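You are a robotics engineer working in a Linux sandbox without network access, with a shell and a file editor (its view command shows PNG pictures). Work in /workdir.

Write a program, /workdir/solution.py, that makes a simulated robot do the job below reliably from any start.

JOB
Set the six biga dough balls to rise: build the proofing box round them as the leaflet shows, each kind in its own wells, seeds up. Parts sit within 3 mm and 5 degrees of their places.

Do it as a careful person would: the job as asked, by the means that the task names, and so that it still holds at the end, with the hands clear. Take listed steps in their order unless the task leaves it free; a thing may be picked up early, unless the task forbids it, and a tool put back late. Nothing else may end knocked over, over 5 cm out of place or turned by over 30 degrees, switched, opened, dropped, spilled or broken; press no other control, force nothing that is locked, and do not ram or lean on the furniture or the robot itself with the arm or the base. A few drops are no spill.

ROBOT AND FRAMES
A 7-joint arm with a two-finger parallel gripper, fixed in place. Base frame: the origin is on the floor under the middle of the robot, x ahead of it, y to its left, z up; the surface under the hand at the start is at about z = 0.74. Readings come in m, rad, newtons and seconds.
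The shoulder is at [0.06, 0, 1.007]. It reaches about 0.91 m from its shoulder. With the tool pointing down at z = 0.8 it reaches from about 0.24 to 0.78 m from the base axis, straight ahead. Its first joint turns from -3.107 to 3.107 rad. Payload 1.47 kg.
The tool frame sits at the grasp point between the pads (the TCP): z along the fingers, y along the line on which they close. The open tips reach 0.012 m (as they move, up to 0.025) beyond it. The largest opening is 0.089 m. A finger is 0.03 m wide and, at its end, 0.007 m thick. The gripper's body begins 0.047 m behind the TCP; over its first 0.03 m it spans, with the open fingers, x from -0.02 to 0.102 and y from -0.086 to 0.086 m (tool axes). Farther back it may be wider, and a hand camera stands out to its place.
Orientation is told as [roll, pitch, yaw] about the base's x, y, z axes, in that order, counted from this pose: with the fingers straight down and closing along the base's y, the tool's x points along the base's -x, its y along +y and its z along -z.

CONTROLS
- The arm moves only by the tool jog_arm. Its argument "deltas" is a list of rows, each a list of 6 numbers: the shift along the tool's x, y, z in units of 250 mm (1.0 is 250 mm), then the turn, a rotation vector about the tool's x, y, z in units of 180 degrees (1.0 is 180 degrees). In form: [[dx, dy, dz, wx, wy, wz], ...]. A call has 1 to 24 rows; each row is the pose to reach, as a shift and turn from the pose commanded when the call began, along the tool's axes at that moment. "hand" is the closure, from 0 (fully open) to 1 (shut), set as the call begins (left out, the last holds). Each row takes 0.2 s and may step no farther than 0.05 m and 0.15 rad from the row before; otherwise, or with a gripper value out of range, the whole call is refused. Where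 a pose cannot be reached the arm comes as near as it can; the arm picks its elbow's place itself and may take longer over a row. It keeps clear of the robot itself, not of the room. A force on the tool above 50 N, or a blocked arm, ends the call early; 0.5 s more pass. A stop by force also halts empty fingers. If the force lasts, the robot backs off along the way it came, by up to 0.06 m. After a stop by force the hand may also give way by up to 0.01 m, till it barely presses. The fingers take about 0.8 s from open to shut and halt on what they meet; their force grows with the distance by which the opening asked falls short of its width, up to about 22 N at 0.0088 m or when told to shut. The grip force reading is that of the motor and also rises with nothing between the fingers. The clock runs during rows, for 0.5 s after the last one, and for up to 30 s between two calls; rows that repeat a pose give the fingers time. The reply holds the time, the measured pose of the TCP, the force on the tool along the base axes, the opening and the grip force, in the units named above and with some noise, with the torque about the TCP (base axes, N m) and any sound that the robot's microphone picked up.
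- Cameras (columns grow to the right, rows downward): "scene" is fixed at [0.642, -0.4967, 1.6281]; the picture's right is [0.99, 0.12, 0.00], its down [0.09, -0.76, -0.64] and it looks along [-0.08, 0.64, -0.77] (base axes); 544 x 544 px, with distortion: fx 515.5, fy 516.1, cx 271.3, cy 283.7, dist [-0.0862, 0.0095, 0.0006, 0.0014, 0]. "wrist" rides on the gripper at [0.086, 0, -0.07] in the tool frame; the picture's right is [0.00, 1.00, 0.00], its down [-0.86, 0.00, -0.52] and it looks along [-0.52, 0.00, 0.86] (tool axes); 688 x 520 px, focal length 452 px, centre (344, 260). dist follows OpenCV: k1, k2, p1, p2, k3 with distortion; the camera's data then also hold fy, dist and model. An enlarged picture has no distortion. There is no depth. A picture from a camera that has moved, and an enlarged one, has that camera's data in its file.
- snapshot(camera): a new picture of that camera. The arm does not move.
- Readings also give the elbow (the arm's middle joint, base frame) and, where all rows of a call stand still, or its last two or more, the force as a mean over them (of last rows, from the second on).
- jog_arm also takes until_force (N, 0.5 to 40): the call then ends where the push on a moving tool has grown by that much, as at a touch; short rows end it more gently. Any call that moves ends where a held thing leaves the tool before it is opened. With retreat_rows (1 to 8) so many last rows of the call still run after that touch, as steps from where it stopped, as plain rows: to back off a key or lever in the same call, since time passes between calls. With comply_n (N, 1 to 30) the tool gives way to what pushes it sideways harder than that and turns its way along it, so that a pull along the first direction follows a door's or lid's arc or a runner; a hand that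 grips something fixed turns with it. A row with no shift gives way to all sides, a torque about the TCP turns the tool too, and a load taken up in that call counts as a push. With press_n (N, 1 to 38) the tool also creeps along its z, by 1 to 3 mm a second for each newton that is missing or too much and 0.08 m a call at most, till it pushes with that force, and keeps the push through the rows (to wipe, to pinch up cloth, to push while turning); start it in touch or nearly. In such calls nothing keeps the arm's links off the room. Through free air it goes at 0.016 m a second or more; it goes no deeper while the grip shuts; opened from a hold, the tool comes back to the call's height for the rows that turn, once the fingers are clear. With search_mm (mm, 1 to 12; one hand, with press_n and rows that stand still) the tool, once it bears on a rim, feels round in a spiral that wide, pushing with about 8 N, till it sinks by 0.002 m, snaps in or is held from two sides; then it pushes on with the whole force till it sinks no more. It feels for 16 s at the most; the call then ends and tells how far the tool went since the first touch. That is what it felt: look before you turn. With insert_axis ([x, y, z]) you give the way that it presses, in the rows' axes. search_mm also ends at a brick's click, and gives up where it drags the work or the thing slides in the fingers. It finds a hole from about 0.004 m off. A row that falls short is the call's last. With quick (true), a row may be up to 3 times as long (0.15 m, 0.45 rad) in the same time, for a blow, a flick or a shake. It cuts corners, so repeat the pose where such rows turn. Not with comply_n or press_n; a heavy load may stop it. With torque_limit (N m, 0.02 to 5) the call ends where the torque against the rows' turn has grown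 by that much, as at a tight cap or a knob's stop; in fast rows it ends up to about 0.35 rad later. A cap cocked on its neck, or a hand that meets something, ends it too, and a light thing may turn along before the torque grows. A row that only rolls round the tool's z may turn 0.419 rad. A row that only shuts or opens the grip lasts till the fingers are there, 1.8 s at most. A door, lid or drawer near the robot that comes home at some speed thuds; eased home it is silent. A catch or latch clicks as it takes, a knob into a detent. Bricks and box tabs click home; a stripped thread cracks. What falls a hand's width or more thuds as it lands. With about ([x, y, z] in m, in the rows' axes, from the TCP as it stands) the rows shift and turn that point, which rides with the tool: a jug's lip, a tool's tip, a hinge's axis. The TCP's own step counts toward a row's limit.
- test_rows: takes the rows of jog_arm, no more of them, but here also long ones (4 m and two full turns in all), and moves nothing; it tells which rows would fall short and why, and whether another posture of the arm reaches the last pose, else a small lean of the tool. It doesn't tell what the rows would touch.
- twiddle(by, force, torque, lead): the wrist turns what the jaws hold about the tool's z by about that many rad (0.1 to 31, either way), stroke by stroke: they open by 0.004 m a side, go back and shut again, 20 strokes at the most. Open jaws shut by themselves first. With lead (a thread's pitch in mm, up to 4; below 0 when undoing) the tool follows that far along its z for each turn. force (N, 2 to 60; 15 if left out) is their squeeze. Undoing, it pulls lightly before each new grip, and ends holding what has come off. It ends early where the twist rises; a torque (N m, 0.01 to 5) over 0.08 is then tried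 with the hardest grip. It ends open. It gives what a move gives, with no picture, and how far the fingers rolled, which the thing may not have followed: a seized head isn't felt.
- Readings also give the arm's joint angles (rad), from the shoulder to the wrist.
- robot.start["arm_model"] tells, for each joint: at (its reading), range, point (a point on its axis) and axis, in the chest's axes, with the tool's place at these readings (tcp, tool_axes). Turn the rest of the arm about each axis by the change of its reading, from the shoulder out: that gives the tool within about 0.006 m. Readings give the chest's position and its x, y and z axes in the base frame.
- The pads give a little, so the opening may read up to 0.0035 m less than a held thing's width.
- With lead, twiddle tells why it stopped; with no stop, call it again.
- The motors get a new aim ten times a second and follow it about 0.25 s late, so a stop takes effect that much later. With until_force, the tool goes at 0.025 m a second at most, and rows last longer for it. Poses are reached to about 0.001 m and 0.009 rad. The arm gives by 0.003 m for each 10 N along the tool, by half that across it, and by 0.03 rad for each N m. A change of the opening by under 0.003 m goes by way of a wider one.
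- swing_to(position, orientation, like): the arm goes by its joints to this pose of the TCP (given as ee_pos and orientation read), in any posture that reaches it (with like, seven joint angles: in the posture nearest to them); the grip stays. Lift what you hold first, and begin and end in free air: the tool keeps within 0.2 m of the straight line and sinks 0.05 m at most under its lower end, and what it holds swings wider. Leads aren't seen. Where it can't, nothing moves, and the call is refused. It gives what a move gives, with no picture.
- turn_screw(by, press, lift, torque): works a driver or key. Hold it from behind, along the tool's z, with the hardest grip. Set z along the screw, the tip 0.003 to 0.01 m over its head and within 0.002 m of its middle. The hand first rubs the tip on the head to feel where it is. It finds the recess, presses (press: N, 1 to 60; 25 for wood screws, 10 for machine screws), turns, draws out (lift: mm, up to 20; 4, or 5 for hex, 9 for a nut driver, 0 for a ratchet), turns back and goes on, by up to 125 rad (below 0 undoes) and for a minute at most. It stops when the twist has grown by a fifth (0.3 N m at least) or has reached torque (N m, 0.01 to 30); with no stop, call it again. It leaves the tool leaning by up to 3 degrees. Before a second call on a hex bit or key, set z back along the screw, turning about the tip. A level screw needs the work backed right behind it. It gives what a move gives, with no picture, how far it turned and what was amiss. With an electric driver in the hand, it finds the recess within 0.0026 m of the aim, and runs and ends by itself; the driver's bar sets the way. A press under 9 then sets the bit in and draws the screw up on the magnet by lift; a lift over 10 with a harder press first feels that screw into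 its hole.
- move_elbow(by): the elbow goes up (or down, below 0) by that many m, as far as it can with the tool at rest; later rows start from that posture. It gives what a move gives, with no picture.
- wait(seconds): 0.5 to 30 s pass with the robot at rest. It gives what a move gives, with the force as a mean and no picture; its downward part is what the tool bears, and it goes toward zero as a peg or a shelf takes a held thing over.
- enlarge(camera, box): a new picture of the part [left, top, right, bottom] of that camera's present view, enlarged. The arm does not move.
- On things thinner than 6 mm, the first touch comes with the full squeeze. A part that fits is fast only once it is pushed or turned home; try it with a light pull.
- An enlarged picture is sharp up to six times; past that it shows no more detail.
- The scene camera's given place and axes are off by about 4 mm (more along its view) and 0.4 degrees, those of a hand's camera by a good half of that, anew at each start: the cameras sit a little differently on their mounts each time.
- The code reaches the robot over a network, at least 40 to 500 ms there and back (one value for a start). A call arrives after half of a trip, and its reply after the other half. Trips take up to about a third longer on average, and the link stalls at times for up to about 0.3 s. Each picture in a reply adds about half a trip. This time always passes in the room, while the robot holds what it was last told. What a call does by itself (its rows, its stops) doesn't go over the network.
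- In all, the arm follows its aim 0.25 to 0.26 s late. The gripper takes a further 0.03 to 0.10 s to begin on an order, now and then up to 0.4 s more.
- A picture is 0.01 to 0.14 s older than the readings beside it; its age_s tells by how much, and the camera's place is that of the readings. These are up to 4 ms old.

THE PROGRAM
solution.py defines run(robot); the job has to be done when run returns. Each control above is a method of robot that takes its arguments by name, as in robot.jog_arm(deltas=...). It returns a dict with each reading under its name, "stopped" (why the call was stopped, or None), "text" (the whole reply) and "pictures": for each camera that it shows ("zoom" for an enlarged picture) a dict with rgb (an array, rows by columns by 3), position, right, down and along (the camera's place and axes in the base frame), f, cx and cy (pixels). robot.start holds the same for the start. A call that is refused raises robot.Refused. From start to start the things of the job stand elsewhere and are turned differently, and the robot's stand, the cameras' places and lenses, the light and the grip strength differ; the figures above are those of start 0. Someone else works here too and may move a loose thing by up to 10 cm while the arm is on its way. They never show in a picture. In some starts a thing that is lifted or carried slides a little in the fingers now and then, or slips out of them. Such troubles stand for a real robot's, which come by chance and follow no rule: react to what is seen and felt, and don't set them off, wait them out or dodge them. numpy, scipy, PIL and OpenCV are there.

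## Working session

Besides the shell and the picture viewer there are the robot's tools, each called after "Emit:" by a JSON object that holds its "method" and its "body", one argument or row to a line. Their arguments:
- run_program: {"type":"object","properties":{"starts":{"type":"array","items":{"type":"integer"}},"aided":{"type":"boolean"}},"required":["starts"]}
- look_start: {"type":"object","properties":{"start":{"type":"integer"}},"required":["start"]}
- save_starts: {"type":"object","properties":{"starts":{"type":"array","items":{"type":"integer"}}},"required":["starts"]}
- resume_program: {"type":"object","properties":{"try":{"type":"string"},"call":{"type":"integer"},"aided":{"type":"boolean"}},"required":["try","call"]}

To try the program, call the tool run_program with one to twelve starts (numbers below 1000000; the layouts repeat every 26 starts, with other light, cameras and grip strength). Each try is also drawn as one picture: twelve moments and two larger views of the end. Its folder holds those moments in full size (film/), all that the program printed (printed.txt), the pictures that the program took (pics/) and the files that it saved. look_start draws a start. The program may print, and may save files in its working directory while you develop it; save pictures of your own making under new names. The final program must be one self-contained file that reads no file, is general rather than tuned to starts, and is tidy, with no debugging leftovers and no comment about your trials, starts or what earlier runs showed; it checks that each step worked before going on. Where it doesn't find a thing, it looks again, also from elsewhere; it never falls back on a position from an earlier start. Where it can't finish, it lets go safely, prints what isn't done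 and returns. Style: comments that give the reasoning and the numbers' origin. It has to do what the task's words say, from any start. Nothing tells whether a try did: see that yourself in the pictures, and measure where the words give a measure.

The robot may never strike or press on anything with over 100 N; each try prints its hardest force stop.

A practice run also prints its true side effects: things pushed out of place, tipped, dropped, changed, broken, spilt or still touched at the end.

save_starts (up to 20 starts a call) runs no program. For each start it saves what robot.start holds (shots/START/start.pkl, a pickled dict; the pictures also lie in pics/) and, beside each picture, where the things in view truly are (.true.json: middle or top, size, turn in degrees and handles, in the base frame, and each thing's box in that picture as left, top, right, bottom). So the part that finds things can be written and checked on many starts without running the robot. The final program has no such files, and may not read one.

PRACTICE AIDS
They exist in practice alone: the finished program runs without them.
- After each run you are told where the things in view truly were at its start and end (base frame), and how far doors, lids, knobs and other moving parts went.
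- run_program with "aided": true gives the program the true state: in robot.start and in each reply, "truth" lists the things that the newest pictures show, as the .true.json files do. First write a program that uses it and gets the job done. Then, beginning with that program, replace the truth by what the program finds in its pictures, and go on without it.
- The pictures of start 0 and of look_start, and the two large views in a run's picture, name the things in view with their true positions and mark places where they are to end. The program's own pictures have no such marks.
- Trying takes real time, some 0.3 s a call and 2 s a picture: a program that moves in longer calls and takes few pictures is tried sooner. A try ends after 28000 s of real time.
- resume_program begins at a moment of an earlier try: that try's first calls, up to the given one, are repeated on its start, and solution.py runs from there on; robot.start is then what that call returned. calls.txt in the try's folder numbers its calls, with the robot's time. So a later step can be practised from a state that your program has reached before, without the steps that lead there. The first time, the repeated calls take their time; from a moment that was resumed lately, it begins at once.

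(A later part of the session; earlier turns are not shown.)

```bash
cd /workdir/dev; ls src; wc -l src/*; cat src/80_skills.py
```

```text
10_geom.py
20_arm.py
30_shapes.py
40_parts.py
50_vision.py
55_match.py
60_kinds.py
65_find.py
70_cell.py
75_watch.py
80_skills.py
90_job.py
   107 src/10_geom.py
   195 src/20_arm.py
   166 src/30_shapes.py
    95 src/40_parts.py
   207 src/50_vision.py
   192 src/55_match.py
   189 src/60_kinds.py
   189 src/65_find.py
   171 src/70_cell.py
   243 src/75_watch.py
   351 src/80_skills.py
   293 src/90_job.py
  2398 total
# --------------------------------------------------------------------------------------
# Choosing grips
# --------------------------------------------------------------------------------------

LAST_STRETCH = 0.04         # so far the fingers come and go along their own direction


class Planner(Watcher):
    failed = ()                             # tool poses at which a grasp came to nothing

    def reaches(self, tool):
        """Whether the arm can work at this pose and lift a part from there. A grip is chosen
        with more to spare, as the part will not sit in it quite as planned."""
        spare = 0.11 if self.held else 0.16
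        if any(self.arm.posture(p, spare) is None for p in (tool, raised(tool, 0.03))):
            return False
        lifted = self.arm.within_reach(at_height(tool, self.ceiling() + 0.1))
        return all(self.arm.posture(p) is not None for p in (backed(tool, LAST_STRETCH), lifted))

    def strain(self, tool):
        """What speaks against a pose: its lean, a wrist so near the shoulder that the arm
        may meet itself, and earlier failures in much the same pose."""
        cramped = max(0.26 - np.linalg.norm(wrist_of(tool) - self.arm.pivots[0]), 0)
        failures = sum(distance(p, tool) < 0.02 and angle_between(p, tool) < 25 * DEG
                       for p in self.failed)
        return 3 * lean_of(tool) ** 2 + 30 * cramped + 2 * failures

    def effort(self, tool, grip, gap, cloud, limit):
        """How awkward it is to bring the hand, open by gap, to this pose and to close it in
        that grip; inf where that is over limit."""
        strain = self.strain(tool)
        least = max(4 * MM / max(limit - strain, 1e-6), 1 * MM)     # the room that limit asks for
        if lean_of(tool) > grip.steepest + bool(self.held) * 8 * DEG or least > 12 * MM:
            return np.inf
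        room = min(self.room(tool, gap, cloud), 12 * MM)
        if room < least or not self.reaches(tool) or self.room(tool, grip.width, cloud) <= 0:
            return np.inf
        near = backed(tool, LAST_STRETCH)
        top = self.aloft(backed(near, 0.02), gap, False)
        for p in [backed(tool, LAST_STRETCH / 2), near, *Arm.line(near, top)]:
            room = min(room, self.room(p, gap, cloud))
            if room < least:
                return np.inf
        return np.inf if self.arm.posture(top) is None else 4 * MM / room + strain

    def best_place(self, thing, in_hand, grip, places, limit=99):
        """Of the places, with all the turns that leave the part the same, the easiest."""
        best, chosen = limit, None
        for place in places:
            cloud = self.obstacles(thing, place)
            for turned in thing.kind.turns:
                tool = place @ turned @ inverse(in_hand)
                cost = self.effort(tool, grip, grip.going, cloud, best - 0.01)
                if cost < best:
                    best, chosen = cost, place @ turned
        return best, chosen

    def choose_grip(self, thing, where, places, grips=None):
        """The grip that is easiest both for taking a thing at where and for setting it down
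        at one of the places, or None."""
        cloud, placing, best, chosen = self.obstacles(thing, where), {}, 99, None
        grips = thing.kind.grips if grips is None else grips
        for grip in sorted(grips, key=lambda g: g.cost + lean_of(where @ g.taking)):
            # Grips that differ only by a turn that leaves the part the same set it down alike.
            alike = min(tuple((t @ grip.tool).round(4).flat) for t in thing.kind.turns)
            limit = best - grip.cost - placing.get(alike, 0.33) - 0.01
            cost = self.effort(where @ grip.taking, grip, grip.coming, cloud, limit)
            if cost < limit:
                if alike not in placing:
                    in_hand = inverse(grip.tool)
                    placing[alike], _ = self.best_place(thing, in_hand, grip, places, best)
                if grip.cost + cost + placing[alike] < best:
                    best, chosen = grip.cost + cost + placing[alike], grip
        return chosen

    def resting_places(self, thing, tilt=0.0, skip=0):
        """Places for a thing at the most open spot in easy reach, after skip better ones, or,
        if it does not fit there, the place that it came from. A ball may be given a tilt."""
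        spots = self.table[::7]
        spots = spots[np.abs(np.hypot(*(spots - self.arm.pivots[0, :2]).T) - 0.48) < 0.1]
        sides = ConvexHull(self.table).equations
        room = np.min([KDTree(self.obstacles(thing)[:, :2]).query(spots)[0],
                       -(spots @ sides[:, :2].T + sides[:, 2]).max(1),
                       self.from_walls(spots) - 0.1], axis=0)       # the hand needs that much
        for _ in range(skip):
            room[np.hypot(*(spots - spots[room.argmax()]).T) < 0.1] = 0
        x, y = spots[room.argmax()]
        if room.max() < thing.kind.shape.radius + 0.01:
            return [thing.home]
        if thing.kind is K_THERMOMETER:
            # With its stem pointing away, the hand leans outward to take it.
            outward = np.r_[x, y] - self.arm.pivots[0, :2]
            return [p for p in thermometer_rests(x, y) if p[:2, 2] @ outward < -0.2][::2]
        if thing.kind.shape is BALL:
            leaning = pose(axes=turn((0, tilt, 0)))
            middle, lowest = apply(leaning, BALL.middle), apply(leaning, BALL.cloud).min(0)
            leaning[:3, 3] = -middle[0], -middle[1], -lowest[2]
            return [level(x, y, TABLE, yaw * DEG) @ leaning for yaw in range(0, 360, 30)]
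        return [level(x, y, TABLE, yaw * DEG) for yaw in range(0, 180, 30)]


# --------------------------------------------------------------------------------------
# Taking and setting down
# --------------------------------------------------------------------------------------

class Bump(Trouble):
    """The hand touched something where all should be free."""


class BadGrip(Trouble):
    """The part has to be put down and taken anew."""


def flat_to_pads(in_hand):
    """The nearest pose in which a thin part lies flat and midway between the pads."""
    normal = in_hand[:3, 1] * np.sign(in_hand[1, 1])
    return pose(in_hand[:3, 3] * (1, 0, 1), turn(np.cross(normal, (0, 1, 0))) @ in_hand[:3, :3])


class Builder(Planner):
    def creep(self, goal, step=0.02):
        """A straight move near other things. A light touch ends it, and the hand goes back."""
        start = self.arm.aim
        stop = self.arm.jog(Arm.line(start, goal, step) + [goal], until_force=4)
        if stop and distance(self.arm.tool, goal) > 2.5 * MM:
            self.arm.move(start, step=0.02)
            raise Bump("the hand touched something on its way")

    def grasp(self, thing, grip):
        """Closes the hand on a thing; returns the two views that measured it on the way down."""
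        arm, gap = self.arm, grip.coming
        self.rise()
        if abs(arm.asked_gap - gap) > 1 * MM:
            arm.set_gap(gap)
        self.travel(self.aloft(backed(thing.where @ grip.taking, LAST_STRETCH + 0.02), gap, False))
        views = [self.picture()]
        self.refit(thing, views)
        self.failed += (thing.where @ grip.taking,)
        self.creep(backed(thing.where @ grip.taking, LAST_STRETCH))
        views.append(self.picture())
        # A pane matches fairly well anywhere along its length, so more is asked of it.
        self.refit(thing, views, 3 * MM, sure=0.3 * (thing.kind in PANES))
        self.creep(thing.where @ grip.taking, 5 * MM)
        self.shut_on(thing, grip)
        self.failed = self.failed[:-1]
        return views

    def take(self, thing, grip):
        arm = self.arm
        self.grasp(thing, grip)
        self.held, self.grip = thing, grip
        self.in_hand = inverse(arm.tool) @ thing.where @ grip.taking @ inverse(grip.tool)
        thing.home = thing.home if thing.host else thing.where
        thing.host = thing.seat = None
        arm.move(raised(arm.aim, 0.03), step=0.012)
        self.rise()
        self.see_load(6 * MM)

    def shut_on(self, thing, grip):
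        """Hard parts get the full grip. Dough gets about half: the force grows with the
        opening asked falling short of the width, by 2.5 N a millimetre."""
        arm, soft = self.arm, thing.kind.shape is BALL
        arm.set_gap(grip.width - (6 if soft else 20) * MM)
        if soft and arm.gap < grip.width - 2 * MM:
            arm.set_gap(arm.gap - 5.5 * MM)
        if not self.holds() or not -(12 if soft else 4.5) * MM < arm.gap - grip.width < 3 * MM:
            note("shut to", arm.gap / MM)
            self.open_and_leave(grip.coming + max(arm.gap - grip.width, 0))
            raise Missing(thing)

    def holds(self):
        return self.arm.gap > self.arm.asked_gap + 1.2 * MM

    def open_and_leave(self, gap):
        self.arm.set_gap(gap)
        self.held = None
        self.arm.move(backed(self.arm.aim, LAST_STRETCH), step=0.015)
        self.rise()

    def see_load(self, reach):
        """Takes a picture and measures in it how the part sits in the fingers."""
        view, kind = self.picture(), self.held.kind
        view.load = []
        last = view.tool @ (flat_to_pads(self.in_hand) if kind in PANES else self.in_hand)
        shape = EDGE_ON.get(kind.shape, kind.shape)
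        pads = view.tool @ pose((0, 0, tip_depth(view.gap) - 10 * MM))

        def measure(slid, swung):
            """A match from one first guess, rated lower the less likely its movement is."""
            swing = pads @ pose(axes=turn((0, swung * DEG, 0))) @ inverse(pads)
            guess = raised(swing @ last, -slid * MM)
            found = fit(shape, guess, [view], kind.hand_slack, reach, frame=pads)
            shift = (found.where @ inverse(last) @ pads - pads)[:3, 3] * (1, 1, 0.2)
            doubt = np.linalg.norm(shift) / MM + 0.4 * angle_between(last, found.where) / DEG
            return found.support - 0.01 * doubt, found

        # It may have slid down between the pads, or swung about the line that joins them.
        if kind.shape is BALL:
            # Only its size tells a ball's distance, and poorly, so a shift counts as a slide.
            found = search(BALL, raised(last, -4 * MM), [view], (0, 2 * MM, 6 * MM),
                           axes=turn(UP * yaw_of(pads)), by_hue=True)
        else:
            rated = [measure(0, 0)]
            for swings, enough in (((0,), 0.72), ((-5, 5), 0.6),
                                   ((-28, -22, -16, -10, 10, 16, 22, 28), 0.4)):
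                if max(score for score, _ in rated) < enough + 0.1 * (kind is not K_PAN):
                    rated += [measure(slid, swung) for slid in (0, 4, 8, 12) for swung in swings]
            found = max(rated, key=lambda r: r[0])[1]
        if not self.holds() or found.support < 0.28:
            raise BadGrip(f"the {kind.name} is not seen in the hand")
        self.in_hand, view.load = inverse(view.tool) @ found.where, [(kind.shape, found.where)]
        return view

    def height_over(self, place):
        return (self.arm.tool @ self.in_hand)[2, 3] - place[2, 3]

    def sink(self, depth, step, force=3):
        """Goes straight down until the load touches; returns whether it did."""
        count = max(int(np.ceil(depth / step)), 1)
        stop = self.arm.jog([raised(self.arm.aim, -depth * (k + 1) / count) for k in range(count)],
                            until_force=force)
        if not self.holds():
            raise Trouble(f"the {self.held.kind.name} slipped out")
        return bool(stop)

    def has_swung(self):
        """Caught by an end, a pane or the thermometer swings in the fingers with hardly a push."""
        before = self.in_hand
        self.see_load(3 * MM)
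        note("swung", turn_vector(self.in_hand @ inverse(before))[1] / MM)
        return abs(turn_vector(self.in_hand @ inverse(before))[1]) > self.held.kind.sway

    def enter(self, place, entry):
        """Lowers the load from just over the seat's rim to just under it, if it will go."""
        arm, free = self.arm, self.arm.feel()
        rim = raised(arm.aim, entry - self.height_over(place))
        for sweep in range(3):
            touched = self.sink(arm.aim[2, 3] - rim[2, 3] + 3 * MM, 1 * MM)
            push = arm.feel() - free
            note("entry", touched, push, push[3:] @ place[:3, 1], (self.height_over(place) - entry) / MM)
            if not touched and push[2] < 1.5 and abs(push[3:] @ place[:3, 1]) < 0.1:
                return not (self.held.kind.sway and self.has_swung())
            if sweep < 2:
                # Caught on the rim: lean on it lightly and sweep across the slot.
                size = (1 + 0.5 * sweep) * MM
                arm.jog([shifted(rim, place[:3, :3] @ (x * size, y * size, -1.5 * MM))
                         for x in (0, 1, -1) for y in (0, 1, 2, 1, 0, -1, -2, -1)][1:]
                        + [raised(rim, -1.5 * MM)])
        return False

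    def bed(self, place, unsure):
        """Lowers the load until it rests, slowly over the last stretch; returns how far it
        then is above its place. A pane rubs in its slots, so it is pushed harder."""
        force = 7 if self.held.kind in PANES else 3
        for _ in range(15):
            before = self.height_over(place)
            if not (before - unsure > 5 * MM and self.sink(before - unsure, 5 * MM, force)):
                self.sink(self.height_over(place) + 3 * MM, 1 * MM, force)
            left = self.height_over(place)
            note("left", left / MM)
            if left < 3 * MM or left > before - 1 * MM:
                break
        return left

    def centre(self, place):
        """The arm wanders by a millimetre or so as it sinks. Where no seat guides the load,
        it is lifted a little and set down again if that has happened."""
        for _ in range(2):
            miss = (place - self.arm.tool @ self.in_hand)[:3, 3] * (1, 1, 0)
            note("centre", miss / MM)
            if np.linalg.norm(miss) < 1.2 * MM:
                return
            up = raised(self.arm.aim, 2 * MM)
            self.arm.move(up, shifted(up, whole_steps(miss, SHIFT_STEP)))
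            self.sink(4 * MM, 1 * MM)

    def let_go(self, place):
        self.relocate(self.held, place)
        self.open_and_leave(self.grip.going)

    def easiest(self, places):
        """The place for the load. If it sits deeper in the hand than was planned, the fingers
        may touch before it does, and it then drops the last millimetres."""
        for drop in (0, 2 * MM, 4 * MM):
            place = self.best_place(self.held, self.in_hand, self.grip,
                                    [raised(p, drop) for p in places])[1]
            if place is not None:
                return raised(place, -drop)
        raise BadGrip(f"the {self.held.kind.name} cannot be set down as it is held")

    def lay_down(self, places):
        """Puts the load down on the table: at one of the places or else as it hangs.
        It may roll or rock there, so it has to be looked for again."""
        arm, thing = self.arm, self.held
        try:
            tool = self.easiest(places) @ inverse(self.in_hand)
        except BadGrip:
            tool = pose(axes=tool_axes(arm.bearing(places[0][:3, 3])[0] + np.pi))
            load = apply(tool @ self.in_hand, thing.kind.shape.cloud)
            tool[:3, 3] = places[0][:3, 3] - (*load.mean(0)[:2], min(load[:, 2].min(), -0.025))
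        self.travel(self.aloft(tool, arm.gap, True))
        self.creep(raised(tool, 0.025))
        self.sink(0.03, 1.5 * MM)
        self.let_go(arm.tool @ self.in_hand)
        thing.lost = thing.tumbled = True

    def set_down(self, host, seat):
        """Sets the load in a seat of host. Load and host are measured in the same pictures,
        so the arm's own errors, a millimetre or so, drop out."""
        arm, thing, kind = self.arm, self.held, self.held.kind
        place = self.easiest([host.where @ seat])
        turned = inverse(host.where) @ place
        # A ball that lay askew hangs lower than it seems to.
        unsure = (14 if kind.shape is BALL else 5) * MM
        over = raised(turned, kind.entry + unsure)
        # The camera looks back under the hand, so from beyond the seat it sees more of host.
        # The pan hangs to one side and hides that side, so it is moved farther that way.
        above = self.aloft(place @ inverse(self.in_hand), arm.gap, True)
        beyond = above[:3, :3] @ (0.05, self.in_hand[1, 3] * (kind is K_PAN), 0) * (1, 1, 0)
        self.travel(next((p for p in (shifted(above, beyond), shifted(above, beyond / 2))
                          if arm.posture(p) is not None), above))
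        from_above = self.see_load(6 * MM)
        # The lid's glass dulls the edges behind it, and from nearer its lip hides them.
        self.refit(host, [from_above], 5 * MM, HOST_SLACK, sure=-0.1 * (kind is K_LID))
        # The picture tells least well how far the load is from the camera, so further tries
        # are made a little nearer and farther.
        for aside in np.array([0, 1, -1]) * kind.doubt:
            tool = host.where @ over @ inverse(self.in_hand)
            arm.move(at_height(tool, arm.aim[2, 3]))
            self.creep(tool)
            close = self.picture() if kind.shape is BALL else self.see_load(3 * MM)
            if kind is not K_LID:           # from so near, little of host is left to see
                self.refit(host, [from_above, close], 3 * MM, HOST_SLACK, sure=-0.15)
            tool = host.where @ over @ inverse(self.in_hand)
            arm.settle(shifted(tool, aside * unit(tool[:3, 0] * (1, 1, 0))), self.in_hand[:3, 3])
            start, place = arm.aim, host.where @ turned
            if kind.entry == 0 or self.enter(place, kind.entry):
                # With half of its stem in the hole, the thermometer slides home by itself.
                # Of balls and panes, the height in the hand is known least well.
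                spare = {THERMOMETER: 29, BALL: 6, LONG_PANE: 7, SHORT_PANE: 7}.get(kind.shape, 3.5)
                if self.bed(place, unsure) < spare * MM:
                    if kind.entry == 0 or kind is K_LID:
                        self.centre(place)
                    thing.host, thing.seat = host, seat
                    return self.let_go(place)
            arm.move(start, step=0.02)
            if kind.shape is BALL or lean_of(place @ inverse(self.in_hand)) > 50 * DEG:
                break
        raise BadGrip(f"the {kind.name} does not go in")
```

```bash
cd /workdir/dev; cat src/90_job.py
```

```text
# --------------------------------------------------------------------------------------
# The job
# --------------------------------------------------------------------------------------

def seat_at(x, y, z, yaw=0):
    return level(x * MM, y * MM, z * MM, yaw * DEG)


def well(column, row):
    return seat_at(column * WELL_X, row * WELL_Y, WELL_FLOOR)


def apart(a, b):
    """How far two poses of a flat part are apart, as far out as the pan's outer wells."""
    wells = [well(*corner)[:3, 3] for corner in CORNERS]
    return np.hypot(*(apply(a, wells) - apply(b, wells)).T[:2]).max()


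PAN_SEAT, LID_SEAT = seat_at(0, 0, PAN_LEVEL), seat_at(0, 0, POST_TOP - 8)

# The leaflet's steps as (part, what takes it, its seat there). The tile goes in before the
# rails of the same step, which would leave the fingers no room.
STEPS = [(K_TILE, K_BASE, seat_at(0, 0, PLATE_TOP)),
         (K_RAIL, K_BASE, seat_at(0, 50, PLATE_TOP)), (K_RAIL, K_BASE, seat_at(0, -50, PLATE_TOP)),
         (K_PAN, K_BASE, PAN_SEAT),
         (FLOURED, K_PAN, well(0, 1)), (FLOURED, K_PAN, well(0, -1)),
         (POPPY, K_PAN, well(1, 1)), (POPPY, K_PAN, well(-1, -1)),
         (FLAX, K_PAN, well(-1, 1)), (FLAX, K_PAN, well(1, -1)),
         (K_LONG, K_BASE, seat_at(0, 85.5, PLATE_TOP)),
         (K_LONG, K_BASE, seat_at(0, -85.5, PLATE_TOP)),
         (K_SHORT, K_BASE, seat_at(115.5, 0, PLATE_TOP, 90)),
         (K_SHORT, K_BASE, seat_at(-115.5, 0, PLATE_TOP, 90)),
         (K_LID, K_BASE, LID_SEAT),
         (K_THERMOMETER, K_LID, seat_at(0, 0, KNOB_TOP - 58.5))]


class Job(Builder):
    drawn = 0.0                             # how far the pane stand has been drawn nearer
    missed = None                           # the thing that was last missed

    def set_stand(self):
        """A pane can only be drawn straight out of its slot, and an upright hand may not
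        reach the far ones. Then the stand is slid nearer by its nearest pane, and slid back
        before the last panes leave it."""
        arm, panes = self.arm, self.loose_panes()
        handle = min(panes, key=lambda t: arm.bearing(t.where[:3, 3])[1])
        inward = turn(UP * yaw_of(handle.where))[:, 1]
        inward *= np.sign(inward @ (arm.pivots[0] - handle.where[:3, 3]))

        def grips(pane, drawn):
            where = shifted(pane.where, inward * (drawn - self.drawn))
            return [grip for grip in pane.kind.grips if self.reaches(where @ grip.tool)]

        needed = next((d for d in np.arange(0, 0.13, 0.01) if all(grips(t, d) for t in panes)), 0)
        if needed > self.drawn + 2 * MM or (needed < self.drawn - 0.015 and len(panes) <= 2):
            needed += 5 * MM * (needed > 0)
            grip = self.choose_grip(handle, handle.where, [handle.where], grips(handle, needed))
            if not grip:
                raise Bump("there is no way to slide the pane stand")
            self.grasp(handle, grip)
            start = arm.tool
            arm.jog(Arm.line(arm.aim, shifted(arm.aim, inward * (needed - self.drawn)), 5 * MM),
                    until_force=15)
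            slid = inward @ (arm.tool - start)[:3, 3]
            note("slid", slid / MM, needed / MM)
            self.drawn += slid
            for thing in panes + [self.one(K_RACK)]:
                thing.where = shifted(thing.where, inward * slid)
            self.open_and_leave(grip.coming)

    def right_rail(self, rail):
        """Stands a rail that lies on its side upright on the lid's knob; on the table, the
        hand has no room to lean so far. Rolled by 63 degrees, the rail is past its balance
        (55 degrees) and sinks onto its narrow face as the fingers open."""
        self.find(K_LID)
        lid = self.one(K_LID)
        self.refit(lid, self.side_views(lid))
        knob = apply(lid.where, UP * KNOB_TOP * MM)
        edge = pose((0, RAIL.box[0, 1], 0))
        on_edge = edge @ pose(axes=turn((27 * DEG, 0, 0))) @ inverse(edge)
        places = [level(*knob, yaw * DEG) @ on_edge for yaw in range(0, 360, 15)]
        grip = self.choose_grip(rail, rail.where, places)
        if not grip:
            raise Bump("there is no way to stand the rail up")
        self.take(rail, grip)
        self.lay_down(places)
        rail.where, rail.lost = level(*knob, yaw_of(rail.where)), False

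    def fetch(self, kind, host, seat):
        """Takes a part of this kind, in a grip in which it can be set in its seat. Where
        there is none, the part is first laid down in a handier way."""
        goal = host.where @ seat
        loose = [t for t in self.things if t.kind is kind]
        loose = [t for t in loose if t.seat is seat] or [t for t in loose if not t.host]
        # One that has fallen into the box goes first. The outer panes go before the inner
        # ones, as the stand tips and jams when its last pane is drawn from an end.
        loose.sort(key=lambda t: (distance(t.where, host.where) > 0.13,
                                  -distance(t.where, self.one(K_RACK).where)))
        if kind in PANES and not loose[0].host:
            self.set_stand()
        for thing in loose:
            if kind.shape is BALL:
                self.size_up(thing)
            if kind is K_RAIL and lies_over(thing.where):
                self.right_rail(thing)
            grip = self.choose_grip(thing, thing.where, [goal])
            if grip:
                return self.take(thing, grip)
        for thing in loose:
            if kind.shape is BALL:          # as nearly upright as one grip can turn it
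                choices = (self.resting_places(thing, tilt * DEG)
                           for tilt in (0, *range(25, 181, 15)))
            else:
                choices = ([p for p in self.resting_places(thing, skip=skip)
                            if self.choose_grip(thing, p, [goal])] for skip in range(4))
            for places in choices:
                grip = self.choose_grip(thing, thing.where, places)
                if grip:
                    note("lay", tilt_of(thing.where) / DEG, tilt_of(places[0]) / DEG, lean_of(thing.where @ grip.taking) / DEG)
                    self.take(thing, grip)
                    self.lay_down(places)
                    raise Trouble(f"the {kind.name} had to be laid down first")
        raise Bump(f"there is no way to take the {kind.name}")

    def misfit(self, thing, views):
        """What is wrong with how a part sits, if anything; the job allows 3 mm and 5 degrees."""
        self.refit(thing.host, views, 3 * MM, HOST_SLACK)
        place = thing.host.where @ thing.seat
        # A height needs two views. A ball that is over its well's middle lies on its floor.
        rise = 3 if len(views) > 1 and thing.kind.shape is not BALL else 0
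        slack = thing.kind.rest_slack * (1, 1, rise, 1, 1, 1)
        self.refit(thing, views, slack=slack)
        off = inverse(place) @ thing.where
        skew = abs(wrap(yaw_of(off), np.pi)) if len(thing.kind.turns) == 2 else 0
        miss = apply(off, UP * thing.kind.face) - UP * thing.kind.face      # where it is seen best
        note("check", miss / MM, skew / DEG, tilt_of(off) / DEG)
        if np.hypot(*miss[:2]) > 2.3 * MM or abs(miss[2]) > 2.5 * MM or skew > 2 * DEG:
            return f"the {thing.kind.name} lies {np.linalg.norm(miss) / MM:.1f} mm off"
        middle = apply(thing.where, thing.kind.shape.middle)
        if thing.kind in SEEDED and seeded_side(middle, views)[2] < np.cos(20 * DEG):
            return f"the {thing.kind.name} lies askew"

    def check(self, thing):
        """Looks whether the part lies in its place: from where the hand is and, if that
        leaves a doubt, from two sides. A ball is only measured well from straight above;
        the lid hides the base from there."""
        place = thing.where
        middle = apply(place, thing.kind.shape.middle)
        views = [self.look_at(middle, 0.2) if thing.kind.shape is BALL else self.picture()]
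        try:
            if thing.kind is not K_LID and not self.misfit(thing, views):
                return
        except Missing:
            pass
        self.relocate(thing, place)
        fault = self.misfit(thing, self.side_views(thing) + views * (thing.kind.shape is BALL))
        if fault:
            raise Trouble(fault)

    def slide(self, thing, handle, back):
        """Moves a loose part by back, measuring in pictures how far it has come. Where the
        hand hides too much of it, it is taken to have followed the hand."""
        arm = self.arm
        grip = self.choose_grip(handle, handle.where, [back @ handle.where])
        if not grip:
            raise Trouble(f"there is no way to take the {handle.kind.name}")

        def measured(views):
            where = self.match(thing, thing.where, views, 3 * MM, FLAT_SLACK)
            self.relocate(thing, thing.where if where is None else where)
            note("slide", where is None, thing.where[:3, 3] / MM, yaw_of(thing.where) / DEG)
            return levelled(thing.where)

        views = self.grasp(handle, grip)
        try:
            goal = back @ measured(views)
            for _ in range(5):
                now, before = measured([self.picture()]), arm.tool
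                if apart(now, goal) < 0.8 * MM:
                    break
                arm.settle(goal @ inverse(now) @ before, (inverse(before) @ now)[:3, 3], tries=1)
                moved = levelled(arm.tool @ inverse(before) @ now)
                self.relocate(thing, at_height(moved, goal[2, 3]))
        finally:
            self.open_and_leave(grip.coming)

    def true_up(self, kind, seat, handle_kind):
        """Pan and lid lie loose, and setting things in them may have pushed them aside.
        Then they are slid back: the pan by its rim, the lid by the thermometer."""
        self.find(K_BASE, kind, handle_kind)
        base, thing, handle = self.one(K_BASE), self.one(kind), self.one(handle_kind)
        thing.host, thing.seat = base, seat
        for enough in np.array([1.6, 1.8, 2.3, 2.3]) * MM:
            views = self.side_views(thing)
            self.refit(base, views, 3 * MM, HOST_SLACK)
            self.refit(thing, views, 3 * MM, FLAT_SLACK, sure=0.2)
            place = min((base.where @ seat @ turned for turned in kind.turns),
                        key=lambda p: apart(thing.where, p))
            note("true_up", (inverse(place) @ thing.where)[:3, 3] / MM, wrap(yaw_of(thing.where) - yaw_of(place)) / DEG)
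            if handle is not thing:         # the posts keep the lid square; a stem cannot turn it
                place = level(*place[:3, 3], yaw_of(thing.where))
            if apart(thing.where, place) < enough:
                return
            back = at_height(place, thing.where[2, 3]) @ inverse(levelled(thing.where))
            self.slide(thing, handle, back)
        raise Trouble(f"the {kind.name} has been pushed out of its place")

    def recover(self, trouble):
        print(f"Trying again: {trouble}.")
        note("TROUBLE", trouble)
        if self.held and not self.holds():
            thing, self.held = self.held, None
            thing.where = at_height(self.arm.tool @ self.in_hand, TABLE)
            thing.lost = thing.tumbled = True
        elif self.held and isinstance(trouble, BadGrip) and self.held.kind not in PANES:
            self.lay_down(self.resting_places(self.held))
        if isinstance(trouble, Missing):
            # What sits in the box has most likely been moved along with it.
            along = trouble.thing.host and trouble.thing is not self.missed
            (self.one(K_BASE) if along else trouble.thing).lost = True
            self.missed = trouble.thing
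        if isinstance(trouble, Bump):
            self.take_stock()

    def persist(self, action, *arguments):
        """Tries an action until it works. After two hard knocks something unseen is in the
        way, and going on would do harm."""
        trouble = None
        for _ in range(8):
            try:
                if trouble:
                    self.recover(trouble)
                return action(*arguments)
            except (Trouble, self.robot.Refused) as caught:
                trouble = caught
            if self.arm.knocks >= 2 or self.fruitless >= 2:
                break
        raise Trouble(trouble)

    def get_ready(self):
        views = [] if len(self.walls) else self.take_stock()
        self.find(K_BASE)
        self.calibrate(views)

    def put(self, kind, host, seat):
        self.find(K_BASE, host.kind, kind)
        if not self.held:
            self.fetch(kind, host, seat)
        thing = self.held
        self.set_down(host, seat)
        self.check(thing)
        if kind is FLOURED:                 # it has no seeds to show its tilt from above
            place = thing.where
            self.size_up(thing)
            if tilt_of(thing.where) > 24 * DEG:
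                raise Trouble(f"the {kind.name} lies askew")
            thing.where = place

    def step(self, kind, host_kind, seat):
        if kind in PANES and not any(t.host for t in self.things if t.kind in PANES):
            self.persist(self.true_up, K_PAN, PAN_SEAT, K_PAN)      # before it is shut in
        if kind is K_THERMOMETER:
            self.one(kind).lost = True      # from high up, its thin stem was hardly seen
        self.persist(self.put, kind, self.one(host_kind), seat)

    def stand_back(self):
        """Puts down what is still held, a pane in its stand, and lifts the hand clear."""
        for skip in range(3):
            try:
                if self.held and self.holds():
                    self.lay_down([self.held.home] if self.held.kind in PANES
                                  else self.resting_places(self.held, skip=skip))
                self.held = None
                self.rise()
                return self.arm.move(self.arm.within_reach(raised(self.arm.aim, 0.05)))
            except (Trouble, self.robot.Refused) as trouble:
                print(f"The hand is not clear yet: {trouble}.")


def run(robot):
    job, done = Job(robot), 0
    try:
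        job.persist(job.get_ready)
        for step in STEPS:
            job.step(*step)
            done += 1
        job.persist(job.true_up, K_LID, LID_SEAT, K_THERMOMETER)
        print("The proofing box is built round the six dough balls.")
    except Exception as trouble:            # whatever it is, the hand has to let go safely
        print(f"Giving up: {trouble}.")
        left = [kind.name for kind, _, _ in STEPS[done:]] + ["centring the lid"]
        print(f"Not done: {', '.join(left)}.")
    job.stand_back()
```

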